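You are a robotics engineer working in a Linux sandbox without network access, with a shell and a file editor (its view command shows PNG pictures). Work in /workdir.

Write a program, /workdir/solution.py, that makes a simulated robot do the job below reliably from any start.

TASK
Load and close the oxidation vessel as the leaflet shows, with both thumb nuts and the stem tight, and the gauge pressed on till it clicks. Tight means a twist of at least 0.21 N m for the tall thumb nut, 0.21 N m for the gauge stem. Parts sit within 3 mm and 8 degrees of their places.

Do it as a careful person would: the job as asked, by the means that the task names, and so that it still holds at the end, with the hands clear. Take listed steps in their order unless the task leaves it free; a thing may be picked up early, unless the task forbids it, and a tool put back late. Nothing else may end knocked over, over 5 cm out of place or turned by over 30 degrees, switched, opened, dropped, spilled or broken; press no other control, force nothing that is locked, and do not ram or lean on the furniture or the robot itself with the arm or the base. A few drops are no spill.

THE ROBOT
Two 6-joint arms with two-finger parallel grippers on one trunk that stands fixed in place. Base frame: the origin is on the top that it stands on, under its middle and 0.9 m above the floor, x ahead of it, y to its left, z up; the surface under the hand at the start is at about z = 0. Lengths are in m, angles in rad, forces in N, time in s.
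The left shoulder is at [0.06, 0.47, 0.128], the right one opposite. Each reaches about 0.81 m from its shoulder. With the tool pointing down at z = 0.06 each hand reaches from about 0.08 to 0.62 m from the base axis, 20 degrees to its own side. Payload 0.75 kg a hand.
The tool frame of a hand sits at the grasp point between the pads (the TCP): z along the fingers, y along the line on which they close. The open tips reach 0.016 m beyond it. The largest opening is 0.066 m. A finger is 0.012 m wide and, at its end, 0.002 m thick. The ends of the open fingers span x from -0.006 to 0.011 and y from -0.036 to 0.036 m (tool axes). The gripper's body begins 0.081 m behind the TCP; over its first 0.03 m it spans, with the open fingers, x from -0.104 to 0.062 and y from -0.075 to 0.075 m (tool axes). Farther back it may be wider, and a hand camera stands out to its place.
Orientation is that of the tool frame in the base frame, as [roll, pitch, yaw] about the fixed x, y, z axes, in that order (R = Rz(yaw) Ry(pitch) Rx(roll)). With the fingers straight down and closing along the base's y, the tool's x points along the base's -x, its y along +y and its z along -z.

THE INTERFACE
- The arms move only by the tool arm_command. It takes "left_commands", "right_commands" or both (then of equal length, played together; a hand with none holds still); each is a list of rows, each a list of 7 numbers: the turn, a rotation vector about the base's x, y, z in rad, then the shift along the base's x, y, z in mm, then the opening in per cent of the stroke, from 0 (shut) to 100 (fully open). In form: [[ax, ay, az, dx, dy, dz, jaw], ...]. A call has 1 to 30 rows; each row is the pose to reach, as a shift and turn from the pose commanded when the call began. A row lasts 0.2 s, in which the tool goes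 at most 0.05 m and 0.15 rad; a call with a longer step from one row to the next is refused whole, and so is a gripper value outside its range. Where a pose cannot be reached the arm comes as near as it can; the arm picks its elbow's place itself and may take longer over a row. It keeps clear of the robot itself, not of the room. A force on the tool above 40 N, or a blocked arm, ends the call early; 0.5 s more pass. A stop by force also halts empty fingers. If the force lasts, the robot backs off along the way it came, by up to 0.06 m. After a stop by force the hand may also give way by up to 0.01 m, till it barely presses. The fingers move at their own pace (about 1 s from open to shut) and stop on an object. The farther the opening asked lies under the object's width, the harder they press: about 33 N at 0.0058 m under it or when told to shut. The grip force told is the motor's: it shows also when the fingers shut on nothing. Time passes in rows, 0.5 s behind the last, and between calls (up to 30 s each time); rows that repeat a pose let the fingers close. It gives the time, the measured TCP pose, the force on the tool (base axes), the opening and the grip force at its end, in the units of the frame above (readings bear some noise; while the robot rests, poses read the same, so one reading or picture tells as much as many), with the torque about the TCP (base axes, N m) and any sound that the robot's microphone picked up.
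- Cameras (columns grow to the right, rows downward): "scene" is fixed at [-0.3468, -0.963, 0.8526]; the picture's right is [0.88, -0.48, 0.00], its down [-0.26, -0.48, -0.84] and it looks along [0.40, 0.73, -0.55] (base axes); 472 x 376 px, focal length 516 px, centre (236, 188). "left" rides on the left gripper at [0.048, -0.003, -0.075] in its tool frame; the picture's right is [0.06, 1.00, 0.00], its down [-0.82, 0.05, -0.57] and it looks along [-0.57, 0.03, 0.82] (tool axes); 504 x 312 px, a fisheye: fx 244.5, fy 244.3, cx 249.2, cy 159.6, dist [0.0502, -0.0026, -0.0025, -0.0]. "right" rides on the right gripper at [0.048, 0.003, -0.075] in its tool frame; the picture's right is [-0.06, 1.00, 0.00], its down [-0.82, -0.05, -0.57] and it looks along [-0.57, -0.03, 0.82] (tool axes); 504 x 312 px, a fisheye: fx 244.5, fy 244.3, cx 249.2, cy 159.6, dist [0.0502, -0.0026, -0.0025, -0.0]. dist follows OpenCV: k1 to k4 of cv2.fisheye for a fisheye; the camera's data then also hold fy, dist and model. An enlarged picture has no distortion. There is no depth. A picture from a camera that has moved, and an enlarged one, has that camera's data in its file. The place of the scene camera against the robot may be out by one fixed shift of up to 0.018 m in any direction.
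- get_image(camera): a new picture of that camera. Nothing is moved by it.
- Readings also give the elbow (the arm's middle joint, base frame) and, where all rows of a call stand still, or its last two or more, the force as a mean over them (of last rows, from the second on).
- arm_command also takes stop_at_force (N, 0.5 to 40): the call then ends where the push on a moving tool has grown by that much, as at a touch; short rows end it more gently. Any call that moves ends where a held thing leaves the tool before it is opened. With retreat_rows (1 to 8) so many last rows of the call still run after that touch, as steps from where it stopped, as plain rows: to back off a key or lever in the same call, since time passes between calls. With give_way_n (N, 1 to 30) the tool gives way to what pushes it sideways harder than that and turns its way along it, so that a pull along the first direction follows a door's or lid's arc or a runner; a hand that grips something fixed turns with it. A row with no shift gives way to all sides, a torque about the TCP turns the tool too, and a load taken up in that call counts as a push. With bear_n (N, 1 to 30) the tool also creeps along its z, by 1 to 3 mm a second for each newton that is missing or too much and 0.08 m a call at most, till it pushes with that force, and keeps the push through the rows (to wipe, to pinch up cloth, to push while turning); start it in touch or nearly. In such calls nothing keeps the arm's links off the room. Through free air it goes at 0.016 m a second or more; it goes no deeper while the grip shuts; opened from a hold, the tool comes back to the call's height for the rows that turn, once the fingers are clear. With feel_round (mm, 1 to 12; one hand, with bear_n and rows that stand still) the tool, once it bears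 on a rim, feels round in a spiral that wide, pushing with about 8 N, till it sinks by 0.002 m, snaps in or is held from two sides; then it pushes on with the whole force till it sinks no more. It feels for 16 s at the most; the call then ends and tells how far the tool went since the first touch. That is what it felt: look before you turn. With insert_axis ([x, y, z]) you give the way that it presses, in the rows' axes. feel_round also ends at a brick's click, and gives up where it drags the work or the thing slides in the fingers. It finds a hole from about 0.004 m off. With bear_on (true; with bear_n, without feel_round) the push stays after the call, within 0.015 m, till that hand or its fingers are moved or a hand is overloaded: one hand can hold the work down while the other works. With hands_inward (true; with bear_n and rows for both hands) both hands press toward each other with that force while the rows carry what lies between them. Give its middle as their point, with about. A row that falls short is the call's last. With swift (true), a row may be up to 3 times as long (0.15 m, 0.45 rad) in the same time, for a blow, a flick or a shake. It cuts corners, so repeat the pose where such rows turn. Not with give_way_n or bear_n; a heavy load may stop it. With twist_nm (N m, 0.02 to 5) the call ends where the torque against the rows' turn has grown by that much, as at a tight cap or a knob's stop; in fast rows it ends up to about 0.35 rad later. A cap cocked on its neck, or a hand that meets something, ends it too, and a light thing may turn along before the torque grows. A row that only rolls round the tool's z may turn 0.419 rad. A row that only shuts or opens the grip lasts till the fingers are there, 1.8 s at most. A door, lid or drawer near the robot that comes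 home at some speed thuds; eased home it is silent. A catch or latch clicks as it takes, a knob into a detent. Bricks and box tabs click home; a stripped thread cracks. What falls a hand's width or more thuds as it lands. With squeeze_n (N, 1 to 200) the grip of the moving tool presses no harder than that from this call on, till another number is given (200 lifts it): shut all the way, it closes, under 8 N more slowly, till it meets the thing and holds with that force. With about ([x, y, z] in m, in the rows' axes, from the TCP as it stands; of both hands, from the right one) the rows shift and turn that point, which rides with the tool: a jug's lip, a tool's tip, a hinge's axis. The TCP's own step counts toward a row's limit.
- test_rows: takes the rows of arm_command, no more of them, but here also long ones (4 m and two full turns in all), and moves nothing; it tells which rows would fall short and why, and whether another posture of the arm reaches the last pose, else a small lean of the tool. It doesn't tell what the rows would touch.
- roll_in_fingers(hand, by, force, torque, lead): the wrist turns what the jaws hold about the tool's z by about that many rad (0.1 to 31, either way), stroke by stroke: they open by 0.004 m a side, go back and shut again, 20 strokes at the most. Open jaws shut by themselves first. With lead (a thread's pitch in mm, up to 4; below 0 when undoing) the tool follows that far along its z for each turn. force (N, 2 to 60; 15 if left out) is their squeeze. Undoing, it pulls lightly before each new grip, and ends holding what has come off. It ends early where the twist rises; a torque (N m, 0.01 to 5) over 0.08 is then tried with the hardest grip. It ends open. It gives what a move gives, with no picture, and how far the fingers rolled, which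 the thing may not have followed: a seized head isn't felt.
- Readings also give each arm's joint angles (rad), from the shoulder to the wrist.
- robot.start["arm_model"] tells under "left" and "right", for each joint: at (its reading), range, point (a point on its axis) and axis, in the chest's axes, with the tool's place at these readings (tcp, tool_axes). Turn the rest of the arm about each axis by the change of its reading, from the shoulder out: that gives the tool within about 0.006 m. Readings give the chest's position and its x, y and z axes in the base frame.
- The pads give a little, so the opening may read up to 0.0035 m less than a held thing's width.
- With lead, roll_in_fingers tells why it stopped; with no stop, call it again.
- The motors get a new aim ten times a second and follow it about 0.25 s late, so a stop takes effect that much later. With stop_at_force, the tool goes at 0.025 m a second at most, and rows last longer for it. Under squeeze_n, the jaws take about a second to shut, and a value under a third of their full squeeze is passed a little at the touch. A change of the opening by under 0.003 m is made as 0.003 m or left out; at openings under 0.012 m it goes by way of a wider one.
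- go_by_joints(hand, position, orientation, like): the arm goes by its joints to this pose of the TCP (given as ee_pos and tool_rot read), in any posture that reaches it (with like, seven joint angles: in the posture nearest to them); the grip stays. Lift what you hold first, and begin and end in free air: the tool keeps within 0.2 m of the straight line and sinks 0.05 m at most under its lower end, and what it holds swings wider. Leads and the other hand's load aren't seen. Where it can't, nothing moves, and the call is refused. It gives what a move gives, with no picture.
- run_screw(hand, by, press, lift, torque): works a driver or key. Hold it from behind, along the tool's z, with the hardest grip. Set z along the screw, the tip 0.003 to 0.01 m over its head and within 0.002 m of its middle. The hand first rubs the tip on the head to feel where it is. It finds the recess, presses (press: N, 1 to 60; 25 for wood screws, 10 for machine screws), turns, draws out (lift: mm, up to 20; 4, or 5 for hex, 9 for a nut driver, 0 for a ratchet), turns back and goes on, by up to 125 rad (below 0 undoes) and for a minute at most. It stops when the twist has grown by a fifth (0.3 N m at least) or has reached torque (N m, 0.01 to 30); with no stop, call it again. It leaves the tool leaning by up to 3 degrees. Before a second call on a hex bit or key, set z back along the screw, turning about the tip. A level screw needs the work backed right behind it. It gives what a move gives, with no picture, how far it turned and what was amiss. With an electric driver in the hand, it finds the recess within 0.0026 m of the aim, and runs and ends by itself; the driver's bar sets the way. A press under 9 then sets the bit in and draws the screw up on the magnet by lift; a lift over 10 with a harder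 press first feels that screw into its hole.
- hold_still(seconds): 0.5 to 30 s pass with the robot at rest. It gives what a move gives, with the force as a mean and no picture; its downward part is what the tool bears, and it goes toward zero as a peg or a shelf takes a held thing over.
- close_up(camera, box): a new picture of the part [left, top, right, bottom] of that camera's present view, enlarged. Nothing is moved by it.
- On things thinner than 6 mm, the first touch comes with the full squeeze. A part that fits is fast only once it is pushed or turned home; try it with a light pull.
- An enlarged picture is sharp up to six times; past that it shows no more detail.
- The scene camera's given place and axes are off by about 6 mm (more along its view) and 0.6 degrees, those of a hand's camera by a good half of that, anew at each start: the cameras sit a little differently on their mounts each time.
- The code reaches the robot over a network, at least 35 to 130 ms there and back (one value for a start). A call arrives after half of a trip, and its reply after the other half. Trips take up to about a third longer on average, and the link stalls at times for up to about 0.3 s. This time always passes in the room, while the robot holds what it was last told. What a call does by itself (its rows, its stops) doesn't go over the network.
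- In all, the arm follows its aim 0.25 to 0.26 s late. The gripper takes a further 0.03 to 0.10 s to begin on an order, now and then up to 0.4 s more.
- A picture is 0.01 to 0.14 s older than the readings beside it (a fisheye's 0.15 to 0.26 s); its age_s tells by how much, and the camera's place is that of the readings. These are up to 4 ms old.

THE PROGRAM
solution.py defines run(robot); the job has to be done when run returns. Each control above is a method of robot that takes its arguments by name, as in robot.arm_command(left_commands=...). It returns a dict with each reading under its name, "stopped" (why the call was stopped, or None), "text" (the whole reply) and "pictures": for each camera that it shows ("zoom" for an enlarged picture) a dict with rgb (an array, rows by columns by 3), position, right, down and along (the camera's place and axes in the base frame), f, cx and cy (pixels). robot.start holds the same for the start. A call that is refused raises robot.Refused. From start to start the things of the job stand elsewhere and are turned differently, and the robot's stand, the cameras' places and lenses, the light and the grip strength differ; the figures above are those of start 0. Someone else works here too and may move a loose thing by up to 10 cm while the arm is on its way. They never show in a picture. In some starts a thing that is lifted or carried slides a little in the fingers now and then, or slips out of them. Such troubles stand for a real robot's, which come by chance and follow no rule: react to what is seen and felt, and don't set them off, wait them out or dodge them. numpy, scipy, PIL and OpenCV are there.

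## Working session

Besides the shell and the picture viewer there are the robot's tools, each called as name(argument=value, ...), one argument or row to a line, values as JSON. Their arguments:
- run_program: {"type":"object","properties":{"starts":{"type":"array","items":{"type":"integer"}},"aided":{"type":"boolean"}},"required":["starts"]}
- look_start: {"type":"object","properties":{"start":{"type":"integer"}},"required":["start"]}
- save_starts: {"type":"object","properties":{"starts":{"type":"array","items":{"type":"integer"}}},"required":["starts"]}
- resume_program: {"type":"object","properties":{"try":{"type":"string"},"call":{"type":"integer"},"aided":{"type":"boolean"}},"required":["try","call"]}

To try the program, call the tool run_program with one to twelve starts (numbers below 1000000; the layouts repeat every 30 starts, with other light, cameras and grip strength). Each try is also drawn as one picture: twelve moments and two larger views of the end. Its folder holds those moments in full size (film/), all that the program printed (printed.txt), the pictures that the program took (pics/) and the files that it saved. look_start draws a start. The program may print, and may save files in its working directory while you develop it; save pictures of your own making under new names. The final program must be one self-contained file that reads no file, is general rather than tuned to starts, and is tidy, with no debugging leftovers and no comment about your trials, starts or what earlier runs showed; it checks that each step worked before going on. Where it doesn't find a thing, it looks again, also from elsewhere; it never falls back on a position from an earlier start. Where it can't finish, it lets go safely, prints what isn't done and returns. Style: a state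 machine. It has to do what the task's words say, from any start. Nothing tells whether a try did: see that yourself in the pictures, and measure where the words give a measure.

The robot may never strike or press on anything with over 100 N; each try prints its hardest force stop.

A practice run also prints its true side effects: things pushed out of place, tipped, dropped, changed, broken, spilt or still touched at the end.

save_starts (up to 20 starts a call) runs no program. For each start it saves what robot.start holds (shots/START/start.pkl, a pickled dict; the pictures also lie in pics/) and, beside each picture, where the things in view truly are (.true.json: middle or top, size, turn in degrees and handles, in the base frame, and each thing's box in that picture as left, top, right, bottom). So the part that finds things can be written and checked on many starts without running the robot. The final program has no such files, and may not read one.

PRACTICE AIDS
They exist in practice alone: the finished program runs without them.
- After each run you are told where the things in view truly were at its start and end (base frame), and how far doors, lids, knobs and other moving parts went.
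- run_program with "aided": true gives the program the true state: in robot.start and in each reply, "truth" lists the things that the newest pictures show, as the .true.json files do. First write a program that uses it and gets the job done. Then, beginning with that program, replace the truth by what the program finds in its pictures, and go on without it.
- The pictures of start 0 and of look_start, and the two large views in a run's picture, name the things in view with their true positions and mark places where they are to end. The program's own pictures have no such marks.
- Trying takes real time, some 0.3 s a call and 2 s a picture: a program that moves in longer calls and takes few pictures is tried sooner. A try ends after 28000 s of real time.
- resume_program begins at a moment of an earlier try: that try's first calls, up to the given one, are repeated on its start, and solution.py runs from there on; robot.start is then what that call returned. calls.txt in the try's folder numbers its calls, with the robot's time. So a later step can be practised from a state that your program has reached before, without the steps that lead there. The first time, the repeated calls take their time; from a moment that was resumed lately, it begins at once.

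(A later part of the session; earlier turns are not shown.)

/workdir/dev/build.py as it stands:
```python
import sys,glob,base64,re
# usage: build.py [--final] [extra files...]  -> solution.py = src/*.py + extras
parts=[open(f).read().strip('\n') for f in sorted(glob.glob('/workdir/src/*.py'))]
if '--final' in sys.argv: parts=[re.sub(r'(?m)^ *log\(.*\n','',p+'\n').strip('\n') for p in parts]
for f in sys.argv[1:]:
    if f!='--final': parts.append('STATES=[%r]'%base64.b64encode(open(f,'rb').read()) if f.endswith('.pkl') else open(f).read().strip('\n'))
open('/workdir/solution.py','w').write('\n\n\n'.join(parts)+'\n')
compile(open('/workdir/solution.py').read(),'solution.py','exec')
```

```bash
cd /workdir && python3 dev/build.py --final && wc -l solution.py && sed -n 1,520p solution.py
```

```text
1942 solution.py
"""Loads and closes the oxidation vessel.

The hand cameras find every part by fitting its known shape to the edges in a
picture. The arms are calibrated against the finger tips and the bolted-down
vessel. A state machine then takes the parts one by one, in the leaflet's
order, through find, grasp, place and check.

Lengths are in metres, except in the shape tables, which are in millimetres.
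"""
import collections
import functools
import itertools

import cv2
import numpy as np
from scipy.optimize import least_squares
from scipy.spatial.transform import Rotation

MM = 0.001
UP = np.array([0.0, 0.0, 1.0])


# ---------------------------------------------------------------- geometry

def turn(vector):
    """Rotation matrix of a rotation vector."""
    return cv2.Rodrigues(np.asarray(vector, float))[0]


def turn_vector(matrix):
    return Rotation.from_matrix(matrix).as_rotvec()


def unit(v):
    return v / (np.linalg.norm(v, axis=-1, keepdims=True) + 1e-12)


def wrap(angle, period=2 * np.pi):
    return (angle + period / 2) % period - period / 2


def swing(a, b):
    """Shortest rotation that takes direction a to direction b."""
    axis = np.cross(a, b)
    return turn(unit(axis) * np.arctan2(np.linalg.norm(axis), a @ b))


class Pose:
    """A place p and an orientation R."""

    def __init__(self, p=(0, 0, 0), R=None):
        self.p = np.array(p, float)
        self.R = np.eye(3) if R is None else np.array(R, float)

    def __matmul__(self, other):
        return Pose(self.at(other.p), self.R @ other.R)

    def at(self, points):
        """Points of this frame, in the outer frame."""
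        return np.asarray(points) @ self.R.T + self.p

    def local(self, points):
        """Points of the outer frame, in this frame."""
        return (np.asarray(points) - self.p) @ self.R

    def inverse(self):
        return Pose(-self.p @ self.R, self.R.T)

    def moved(self, shift, spin=(0, 0, 0), about=None):
        """This pose turned about a point (its own by default), then shifted."""
        about = self.p if about is None else about
        S = turn(spin)
        return Pose(about + S @ (self.p - about) + shift, S @ self.R)

    def up(self, height):
        return Pose(self.p + height * UP, self.R)

    @property
    def axis(self):
        return self.R[:, 2]

    @property
    def yaw(self):
        return np.arctan2(self.R[1, 0] - self.R[0, 1], self.R[0, 0] + self.R[1, 1])

    @property
    def lean(self):
        return np.arccos(np.clip(self.R[2, 2], -1, 1))


def upright(p, yaw=0.0):
    return Pose(p, turn(yaw * UP))


def hand_turn(yaw, tilt=0.0, roll=0.0):
    """Fingers down, camera facing the heading yaw; a positive tilt raises the camera."""
    return turn(yaw * UP) @ np.diag([-1.0, 1.0, -1.0]) @ turn([0, tilt, 0]) @ turn([roll, 0, 0])


# ------------------------------------------------------------------ shapes

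PLAIN, WARM, BLUE, BLACK, WHITE, DULL, SHINY, CLEAR = range(8)
WARMTH = np.array([0, 1, -1, 0, 0, 0, 0])
DARKNESS = np.array([0, 0, 0, 1, 0, 0, 0])
# For each colour, against the table's: the least brightness and warmth, and the most.
LOOKS = np.array([[[0.45, -0.07], [3, 0.07]], [[0, 0.15], [3, 1]], [[0.2, -1], [0.88, -0.02]],
                  [[0, -0.07], [0.38, 0.07]], [[0.9, -0.02], [3, 0.05]], [[0.42, -0.04], [0.74, 0.04]],
                  [[0.72, -0.07], [3, 0.05]]])


def body(colour, *profile, at=(0, 0), edges=True):
    """A solid of revolution: its outline as radius, height, radius, height, ..."""
    return colour, np.reshape(profile, (-1, 2)) * MM, np.array(at) * MM, edges


class Shape:
    """A part made of solids of revolution whose axes run along its z."""

    def __init__(self, *bodies):
        self.bodies = bodies
        faces, rims, sides, drums = [], [], [], []
        for colour, outline, (x, y), edges in bodies:
            for (r0, z0), (r1, z1) in zip(outline, outline[1:]):
                faces.append((x, y, r0, z0, r1, z1 + 1e-6 * (z0 == z1), colour))
                if r0 == r1 and z1 > z0:
                    drums.append((x, y, r0, z0, z1 + 1.5 * MM * (z1 - z0 > 4 * MM)))
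                    if edges and z1 - z0 > 3 * MM:
                        sides.append((x, y, r0, z0, z1))
            rims += [(x, y, r, z) for r, z in outline if edges and r > 0]
        self.faces = np.array([face for face in faces if face[-1] != CLEAR])
        self.drums = np.array(drums)
        self.rims = np.array(sorted(set(rims))).reshape(-1, 4)
        self.sides = np.array(sides).reshape(-1, 5)
        x, y, r0, z0, r1, z1, colour = np.array(faces).T
        self.warm_share = np.average(colour == WARM, weights=(r0 + r1) * np.hypot(r1 - r0, z1 - z0))
        self.height = max(z0.max(), z1.max())
        self.radius = (np.hypot(x, y) + np.maximum(r0, r1)).max()
        self.middle = np.array([0, 0, self.height / 2])
        self.size = np.hypot(self.radius, self.height / 2)

    def plus(self, other, pose):
        """This part with another one fixed to it, upright at the given pose."""
        return Shape(*self.bodies, *[(colour, outline + [0, pose.p[2]], pose.at([*at, 0])[:2], edges)
                                     for colour, outline, at, edges in other.bodies])

    def distance(self, points):
        """How far each point lies outside the part."""
        x, y, r, z0, z1 = self.drums.T
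        px, py, pz = points.T[:, :, None]
        out, over = np.hypot(px - x, py - y) - r, np.maximum(z0 - pz, pz - z1)
        return (np.hypot(np.maximum(out, 0), np.maximum(over, 0)) + np.minimum(np.maximum(out, over), 0)).min(1)

    def skin(self):
        """A few points all over the part."""
        a = np.linspace(0, 2 * np.pi, 10, endpoint=False)
        return np.vstack([np.c_[x + r * np.cos(a), y + r * np.sin(a), np.full(10, z)]
                          for x, y, r, z0, z1 in self.drums for z in (z0, z1)])

    def edges(self, eye, step):
        """Points on the rims and outlines as seen from eye, and their directions."""
        points, along = [], []
        for x, y, r, z in self.rims:
            count = max(10, int(2 * np.pi * r / step))
            a = 2 * np.pi * (np.arange(count) + 0.5) / count
            points.append(np.c_[x + r * np.cos(a), y + r * np.sin(a), np.full(count, z)])
            along.append(np.c_[-np.sin(a), np.cos(a), np.zeros(count)])
        for x, y, r, z0, z1 in self.sides:
            away = np.hypot(eye[0] - x, eye[1] - y)
            if away > 1.05 * r:
                count = max(3, int((z1 - z0) / step))
                z = z0 + (z1 - z0) * (np.arange(count) + 0.5) / count
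                for side in (1, -1):
                    a = np.arctan2(eye[1] - y, eye[0] - x) + side * np.arccos(r / away)
                    points.append(np.c_[np.full(count, x + r * np.cos(a)),
                                        np.full(count, y + r * np.sin(a)), z])
                    along.append(np.tile(UP, (count, 1)))
        return np.vstack(points), np.vstack(along)

    def cast(self, eye, rays):
        """How far each ray from eye runs till it meets the part, and the colour there."""
        x, y, r0, z0, r1, z1, colour = self.faces.T
        slope = (r1 - r0) / (z1 - z0)
        dx, dy, dz = rays.T[:, :, None]
        ex, ey, er, dr = eye[0] - x, eye[1] - y, r0 + slope * (eye[2] - z0), slope * dz
        a = dx * dx + dy * dy - dr * dr
        b = ex * dx + ey * dy - er * dr
        square = (er * dx - ex * dr) ** 2 + (er * dy - ey * dr) ** 2 - (ex * dy - ey * dx) ** 2
        root = np.sqrt(np.maximum(square, 0))
        depth = np.full(a.shape, np.inf)
        for t in ((-b - root) / a, (-b + root) / a):
            share = (eye[2] + t * dz - z0) / (z1 - z0)
            depth = np.where((square > 0) & (t > 0) & (share >= 0) & (share <= 1) & (t < depth), t, depth)
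        nearest = depth.min(1)
        return nearest, np.where(np.isfinite(nearest), colour[depth.argmin(1)], PLAIN).astype(int)


def washer(colour, inner, outer, thick, at=(0, 0)):
    return body(colour, inner, 0, outer, 0, outer, thick, inner, thick, inner, 0, at=at)


def ears(bottom, top):
    """The tapered arms from the middle out to the studs; they only hide what is behind them."""
    return [body(PLAIN, 0, bottom, r, bottom, r, top, 0, top, at=(side * x, 0), edges=False)
            for side in (1, -1) for x, r in ((38, 13), (50, 10.5))]


STUD = 62
VESSEL = Shape(
    body(PLAIN, 51.8, 0, 51.8, 7.2, 30, 7.2, 30, 80),
    body(PLAIN, 30, 80, 30.9, 80, 30.9, 87.9, 24.9, 87.9, 23.7, 86.7, 23.7, 20, 0, 20),
    *[body(PLAIN, 0, 78, 11.8, 78, 11.8, 87.9, 3.8, 87.9, 3.8, 110, 0, 110, at=(x, 0)) for x in (STUD, -STUD)],
    *[body(PLAIN, 4.1, 7.2, 4.1, 9.4, 0, 9.4, at=at) for at in itertools.product((30.5, -30.5), repeat=2)],
    *ears(81, 87))
LINER = Shape(body(BLUE, 23.1, 71.7, 23.1, 77.4), body(CLEAR, 23, 0, 23, 84, 20.5, 84))
COIL = Shape(body(WARM, 16.3, 1, 18.8, 1, 18.8, 73, 16.3, 73, 16.3, 1))
COVER = Shape(body(WHITE, 0, 0, 20, 0, 20, 3.2, 23, 3.2, 23, 8, 22, 9, 7.5, 9, 7.5, 15.5, 6, 17, 0, 17))
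SPRING = Shape(body(DULL, 8.9, 1.5, 10.6, 1.5, 10.6, 14.5, 8.9, 14.5, 8.9, 1.5))
RING = Shape(washer(BLACK, 23.8, 29.5, 3))
HEAD = Shape(body(PLAIN, 0, 0, 31, 0, 31, 8, 28, 8, 28, 38, 26, 40, 4.7, 40, 4.7, 49.3, 4, 50, 0, 50),
             *[washer(PLAIN, 4.72, 12, 8, at=(x, 0)) for x in (STUD, -STUD)], *ears(0, 7.5))
WASHER = Shape(washer(SHINY, 4.8, 10, 2))
NUT = Shape(body(WARM, 4.2, 20, 4.2, 1, 5.4, 0, 7.8, 0, 7.8, 26.2),
            body(BLACK, 7.8, 26.2, 13.9, 26.2, 13.9, 38.6, 12.5, 40, 0, 40))
GASKET = Shape(washer(WARM, 5.4, 12, 2))
STEM = Shape(body(DULL, 0, 0, 13.8, 0, 13.8, 16, 6, 16, 6, 44),
             body(WARM, 6, 44, 9.25, 44, 9.25, 60, 8.3, 61, 5.5, 61, 4.1, 59.5, 4.1, 49))
GAUGE = Shape(body(WARM, 0, 0, 3.1, 0, 3.7, 0.6, 3.7, 10.9, 8.6, 10.9, 8.6, 18.2),
              body(PLAIN, 8.6, 18.2, 24.2, 18.2, 26, 20, 26, 37.3, 23.5, 38.5),
              body(WHITE, 23.5, 38.5, 0, 38.5), body(BLACK, 1.85, 38.5, 1.85, 39, 0, 39))


# ------------------------------------------------------------------ vision

BORDER = 56


class View:
    """An undistorted picture, the camera's pose, and where the fingers hide it."""

    def __init__(self, picture, camera, fingers=()):
        self.rgb, self.camera, self.f = picture["rgb"], camera, picture["f"]
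        self.centre = np.array([picture["cx"], picture["cy"]]) - 0.5
        rgb = cv2.GaussianBlur(self.rgb.astype(np.float32), (0, 0), 0.8)
        tone = np.sqrt(rgb * 255 + 400)
        warmth = 200 * (rgb[..., 0] - rgb[..., 2]) / (rgb[..., 0] + rgb[..., 2] + 40)
        self.layers = np.dstack([tone, warmth])
        self.free = np.zeros(rgb.shape[:2], np.uint8)
        self.free[7:-7, 7:-7] = 1
        self.slopes = {}
        for corners in fingers:
            self.hide(corners)

    def hide(self, corners):
        """Leaves out of account what the solid with these corners covers."""
        hull = cv2.convexHull(np.round(self.pixel(corners)).astype(np.int32))
        cv2.fillConvexPoly(self.free, hull, 0)
        cv2.polylines(self.free, [hull], True, 0, 7)
        self.slopes = {}

    def paint(self):
        """Brightness and warmth of each pixel, against the table's."""
        some = self.rgb[self.free > 0][::20].astype(np.float32)
        ranked = some[np.argsort(some.sum(1))]
        rgb = self.rgb / (np.median(ranked[int(0.45 * len(some)):int(0.85 * len(some))], 0) + 1)
        return np.dstack([rgb.mean(2), (rgb[..., 0] - rgb[..., 2]) / (rgb[..., 0] + rgb[..., 2] + 0.2)])

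    def pixel(self, points):
        v = self.camera.local(points)
        return self.centre + self.f * v[..., :2] / np.maximum(v[..., 2:], 0.005)

    def ray(self, pixels):
        a = (np.asarray(pixels, float) - self.centre) / self.f
        return unit(np.concatenate([a, np.ones(a.shape[:-1] + (1,))], -1) @ self.camera.R.T)

    def on_level(self, pixels, height):
        ray = self.ray(pixels)
        return self.camera.p + ray * (height - self.camera.p[2]) / ray[..., 2:]

    def sees(self, pixels):
        i = np.clip(np.round(pixels), 0, np.array(self.free.shape[::-1]) - 1).astype(int)
        return self.free[i[..., 1], i[..., 0]] > 0

    def sample(self, pixels):
        grid = np.asarray(pixels, np.float32)
        return cv2.remap(self.layers, grid[..., 0], grid[..., 1], cv2.INTER_LINEAR,
                         borderMode=cv2.BORDER_REPLICATE)

    def edge_maps(self, shrink):
        if shrink not in self.slopes:
            small = cv2.resize(self.layers, None, fx=1 / shrink, fy=1 / shrink, interpolation=cv2.INTER_AREA)
            free = cv2.resize(self.free, small.shape[1::-1], interpolation=cv2.INTER_NEAREST)
            maps = cv2.GaussianBlur(edge_maps(small) * free[..., None], (0, 0), 1.0)
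            self.slopes[shrink] = cv2.copyMakeBorder(maps, *[BORDER] * 4, cv2.BORDER_CONSTANT)
        return self.slopes[shrink]


def edge_maps(layers):
    """Six maps: edge direction (as a double angle), rise of warmth, rise of brightness."""
    gx, gy = (cv2.Sobel(layers, cv2.CV_32F, *order) / 8 for order in ((1, 0), (0, 1)))
    xx, xy, yy = ((a[..., :3] * b[..., :3]).mean(2) for a, b in ((gx, gx), (gx, gy), (gy, gy)))
    plain = 1 / (xx + yy + 3.0 ** 2)
    warm = 1 / np.sqrt(gx[..., 3] ** 2 + gy[..., 3] ** 2 + 8.0 ** 2)
    lx, ly = gx[..., :3].mean(2), gy[..., :3].mean(2)
    light = 1 / np.sqrt(lx ** 2 + ly ** 2 + 10.0 ** 2)
    return np.dstack([(xx - yy) * plain, 2 * xy * plain, gx[..., 3] * warm, gy[..., 3] * warm,
                      lx * light, ly * light])


class Outline:
    """The edges that a shape should show in a view, with the colour step across each."""

    def __init__(self, view, shape, pose, others=(), spacing=4.0, margin=0):
        eye = view.camera.p
        grain = np.linalg.norm(pose.at(shape.middle) - eye) / view.f
        local, along = shape.edges(pose.local(eye), spacing * grain)
        points = pose.at(local)
        pixels = view.pixel(points)
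        along = unit(view.pixel(pose.at(local + 1e-4 * along)) - pixels)
        normal = np.c_[along[:, 1], -along[:, 0]]
        keep = (abs(pixels - 252) < 252 + margin).all(1) if margin else view.sees(pixels)
        local, points, pixels, normal = local[keep], points[keep], pixels[keep], normal[keep]
        rays = view.ray(np.vstack([pixels + 0.8 * normal, pixels - 0.8 * normal]))
        depth, colour = shape.cast(pose.local(eye), rays @ pose.R)
        for other, place in others:
            nearer, its = other.cast(place.local(eye), rays @ place.R)
            depth, colour = np.minimum(depth, nearer), np.where(nearer < depth, its, colour)
        depth, colour = depth.reshape(2, -1), colour.reshape(2, -1)
        keep = depth.max(0) > np.linalg.norm(points - eye, axis=1) - 0.4 * MM - 1.5 * grain
        self.local, self.pixels, self.normal = local[keep], pixels[keep], normal[keep]
        self.warm = np.sign(WARMTH[colour[0]] - WARMTH[colour[1]])[keep]
        self.light = (DARKNESS[colour[1]] - DARKNESS[colour[0]])[keep] * (self.warm == 0)
        self.weight = np.where((self.warm != 0) | (self.light != 0), 2.0, 1.0)

    def weights(self):
        """What each point wants to see in the six edge maps."""
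        nx, ny = self.normal.T
        return np.c_[nx * nx - ny * ny, 2 * nx * ny, 2 * self.warm[:, None] * self.normal,
                     1.5 * self.light[:, None] * self.normal].astype(np.float32)

    def best_shift(self, view, reach):
        """The shift in the picture, of up to reach pixels, that lays most points on edges."""
        shrink = 2 if reach < 70 else 3
        w = int(reach / shrink) + 1
        maps = view.edge_maps(shrink)
        skip = 1 + len(self.pixels) // 160
        total = np.zeros((2 * w + 1, 2 * w + 1), np.float32)
        corners = np.floor((self.pixels[::skip] + 0.5) / shrink).astype(int) + BORDER - w
        for (x, y), wants in zip(corners, self.weights()[::skip]):
            total += maps[y:y + 2 * w + 1, x:x + 2 * w + 1] @ wants
        y, x = np.unravel_index(total.argmax(), total.shape)
        return (np.array([x, y]) - w) * shrink, total.max() / self.weight[::skip].sum()


def nearest_edges(view, pixels, normal, warm, light, reach):
    """For each point, how far along its normal the likeliest edge lies, and how clear it is."""
    steps = np.arange(-reach - 1, reach + 1.01, 0.5)
    line = pixels[:, None] + normal[:, None] * steps[:, None]
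    aside = 1.3 * np.c_[-normal[:, 1], normal[:, 0]][:, None]
    values = sum(view.sample(line + k * aside) for k in (-1, 0, 1)) / 3
    rise, steps = values[:, 2:] - values[:, :-2], steps[1:-1]
    plain = np.linalg.norm(rise[..., :3], axis=2) / np.sqrt(3)
    signed = np.maximum(0.7 * warm[:, None] * rise[..., 3] + 0.6 * light[:, None] * rise[..., :3].mean(2), 0)
    strength = np.where(((warm != 0) | (light != 0))[:, None], signed + 0.1 * plain, plain)
    peak = np.zeros_like(strength)
    inner = strength[:, 1:-1]
    peak[:, 1:-1] = inner * ((inner >= strength[:, :-2]) & (inner > strength[:, 2:]))
    best = (peak / (peak + 8) * np.exp(-0.5 * (steps / (0.6 * reach)) ** 2)).argmax(1).clip(1, len(steps) - 2)
    rows = np.arange(len(pixels))
    a, b, c = (strength[rows, best + k] for k in (-1, 0, 1))
    offset = steps[best] + 0.5 * np.clip(0.5 * (a - c) / (a - 2 * b + c - 1e-9), -1, 1)
    return offset, np.clip((peak[rows, best] - 1.2) / 4, 0, 1)


class Fit:
    """A shape's pose in a view. quality is the share of its edges that were found."""

    def __init__(self, pose, quality=0.0, count=0, cost=0.0):
        self.pose, self.quality, self.count, self.cost = pose, quality, count, cost


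def refine(view, shape, pose, guess, stiffness, others, reaches):
    """Moves a pose onto the nearest edges; stiffness ties it to the guess."""
    pivot = guess.at(shape.middle)
    for reach in reaches:
        seen = Outline(view, shape, pose, others)
        if len(seen.pixels) < 12:
            return Fit(guess)
        offset, clear = nearest_edges(view, seen.pixels, seen.normal, seen.warm, seen.light, reach)
        target = seen.pixels + seen.normal * offset[:, None]
        for _ in range(3):
            points, middle = pose.at(seen.local), pose.at(shape.middle)
            v = view.camera.local(points)
            miss = ((view.pixel(points) - target) * seen.normal).sum(1)
            pull = np.c_[seen.normal, -(seen.normal * v[:, :2]).sum(1) / v[:, 2]] * (view.f / v[:, 2:])
            pull = pull @ view.camera.R.T
            J = np.c_[pull, np.cross(points - middle, pull)]
            w = 0.15 * clear * seen.weight / (1 + (miss / max(0.5, reach / 4)) ** 2)
            off = np.r_[middle - pivot, turn_vector(pose.R @ guess.R.T)]
            step = -np.linalg.solve(J.T @ (J * w[:, None]) + stiffness, J.T @ (w * miss) + stiffness @ off)
            pose = pose.moved(step[:3], step[3:], middle)
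    found = clear * np.exp(-0.5 * (miss / (0.6 + view.f / 3000)) ** 2)
    return Fit(pose, found @ seen.weight / seen.weight.sum(), len(found), off @ stiffness @ off)


def spread(shift, spin, axes=np.eye(3)):
    """Stiffness of a guess that is good to so many metres and radians along the given axes."""
    out = np.zeros((6, 6))
    out[:3, :3] = axes @ np.diag(np.broadcast_to(shift, 3) ** -2.0) @ axes.T
    out[3:, 3:] = axes @ np.diag(np.broadcast_to(spin, 3) ** -2.0) @ axes.T
    return out


def slide(view, shape, pose, stiffness, others):
    """Slides a pose across the view to where its outline lies best on edges; gives a score and that pose."""
    middle, eye = pose.at(shape.middle), view.camera.p
    seen = Outline(view, shape, pose, others, 6.0)
    if len(seen.pixels) < 10:
        return 0.0, pose
    across = np.eye(3) - np.outer(unit(middle - eye), unit(middle - eye))
    doubt = np.sqrt(np.linalg.eigvalsh(across @ np.linalg.inv(stiffness)[:3, :3] @ across)[-1])
    shift, score = seen.best_shift(view, np.clip(2.5 * doubt * view.f / np.linalg.norm(middle - eye), 4, 150))
    ray = view.ray(view.pixel(middle) + shift)
    length = (ray @ stiffness[:3, :3] @ (middle - eye)) / (ray @ stiffness[:3, :3] @ ray)
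    return score, pose.moved(eye + ray * length - middle)


def fit(view, shape, guesses, stiffness, others=(), tries=4):
    """The pose near one of the guesses at which the shape best matches the view."""
    if len(guesses) > 7:
        guesses = sorted(guesses, key=lambda guess: -slide(view, shape, guess, stiffness, others)[0])[:5]
    starts = []
    for guess in guesses:
        sight = guess.at(shape.middle) - view.camera.p
        distance, way = np.linalg.norm(sight), unit(sight)
        deep = 1 / np.sqrt(way @ stiffness[:3, :3] @ way)
        notch = 2.5 * distance ** 2 / (view.f * shape.size)
        notches = min(4, int(2.2 * deep / notch))
        starts += [(*slide(view, shape, guess.moved(way * k * max(notch, 0.5 * deep)), stiffness, others), guess)
                   for k in range(-notches, notches + 1)]
    starts.sort(key=lambda start: -start[0])
    fits = [refine(view, shape, pose, guess, stiffness, others, (6, 4, 3, 2, 2)) for _, pose, guess in starts[:tries]]
    return max(fits, key=lambda found: found.quality - 0.002 * found.cost)


def fit_anyhow(view, shape, guess, stiffness, wilder, looser, others):
    """Fits a shape where it is expected, unless one of the wilder guesses suits the view clearly better."""
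    found = fit(view, shape, [guess], stiffness, others)
    other = fit(view, shape, wilder, looser, others, tries=8) if found.quality < 0.64 else found
    better = other.quality > 1.25 * found.quality and other.quality * other.count > found.quality * found.count
    return other if better else found


def likeness(view, shape, pose, others=()):
    """How well the picture's colours suit the shape's, from 0 to 1."""
    outline = view.pixel(pose.at(shape.skin()))
    pixels = np.stack(np.meshgrid(*np.linspace(outline.min(0), outline.max(0), 36).T), -1).reshape(-1, 2)
    pixels = pixels[view.sees(pixels)]
    rays, eye = view.ray(pixels), view.camera.p
    depth, colour = shape.cast(pose.local(eye), rays @ pose.R)
    for other, place in others:
        depth[other.cast(place.local(eye), rays @ place.R)[0] < depth] = np.inf
    seen, colour = view.paint[tuple(pixels[depth < np.inf].round().astype(int).T[::-1])], colour[depth < np.inf]
    suits = 1.0
    for one in np.flatnonzero(np.bincount(colour) > max(6, 0.06 * len(colour))):
        middle = np.median(seen[colour == one], 0)
        off = (middle - np.clip(middle, *LOOKS[one])) / [0.1, 0.04]
        suits /= 1 + off @ off
    return suits


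# --------------------------------------------------------------------- arm

TOOL = np.array([[0.0, 0, 1], [0, 1, 0], [-1, 0, 0]])
LOWEST = np.array([-2.9, 0.22, 0.38, -1.9, 0.3, -2.88])
HIGHEST = np.array([2.9, 2.6, 2.75, 1.9, 2.13, 2.88])
PLAY = np.array([6, 11, 6, 3.5, 3.5, 8]) * 0.001
TIP = np.array([0, 0, 15.5]) * MM


class Linkage:
    """Kinematics: heading, shoulder, elbow, forearm roll, wrist pitch, wrist roll."""

    def __init__(self, model, chest):
        points = np.array(model["point"])
        self.shoulder = points[1] + chest
        self.upper = np.linalg.norm(points[3] - points[1])
        self.fore = np.linalg.norm(points[5] - points[3])
        self.hand = np.linalg.norm(model["tcp"] - points[5])

    def elbow(self, q):
        return self.shoulder + self.upper * turn(q[0] * UP) @ [np.cos(q[1]), 0, np.sin(q[1])]

    def pose(self, q):
        R = turn(q[0] * UP) @ turn([0, q[2] - q[1], 0])
        wrist = self.elbow(q) + self.fore * R[:, 0]
        R = R @ turn([q[3], 0, 0]) @ turn([0, q[4], 0]) @ turn([q[5], 0, 0]) @ TOOL
        return Pose(wrist + self.hand * R[:, 2], R)

    def joints(self, pose):
        w = pose.p - self.hand * pose.axis - self.shoulder
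        a, b = self.upper, self.fore
        bend = np.arccos(np.clip((w @ w - a * a - b * b) / (2 * a * b), -1, 1))
        heading = np.arctan2(w[1], w[0])
        lift = np.arctan2(w[2], np.hypot(w[0], w[1])) + np.arctan2(b * np.sin(bend), a + b * np.cos(bend))
        M = (turn(heading * UP) @ turn([0, bend - lift, 0])).T @ pose.R @ TOOL.T
        return np.array([heading, lift, bend, np.arctan2(M[1, 0], -M[2, 0]),
                         np.arccos(np.clip(M[0, 0], -1, 1)), np.arctan2(M[0, 1], M[0, 2])])


def finger_points(opening, levels):
    """Corners of both fingers' cross-sections at the given z of the tool frame."""
    back = (15.5 * MM - np.array(levels) * MM)[:, None]
    section = np.array([[8.6, 0], [3.8, 0], [-1.1, 0], [-1.1, 2.1], [3.8, 2.1], [8.6, 2.1]]) * MM
    growth = np.array([[0.2, 0.1], [0, 0.1], [-0.36, 0.1], [-0.3, 0.42], [0, 0.42], [0.2, 0.42]])
    x, y = (section + back[..., None] * growth).reshape(-1, 2).T
    z = np.repeat(np.array(levels) * MM, len(section))
    return [np.c_[x, side * (y + opening / 2), z] for side in (1, -1)]
```

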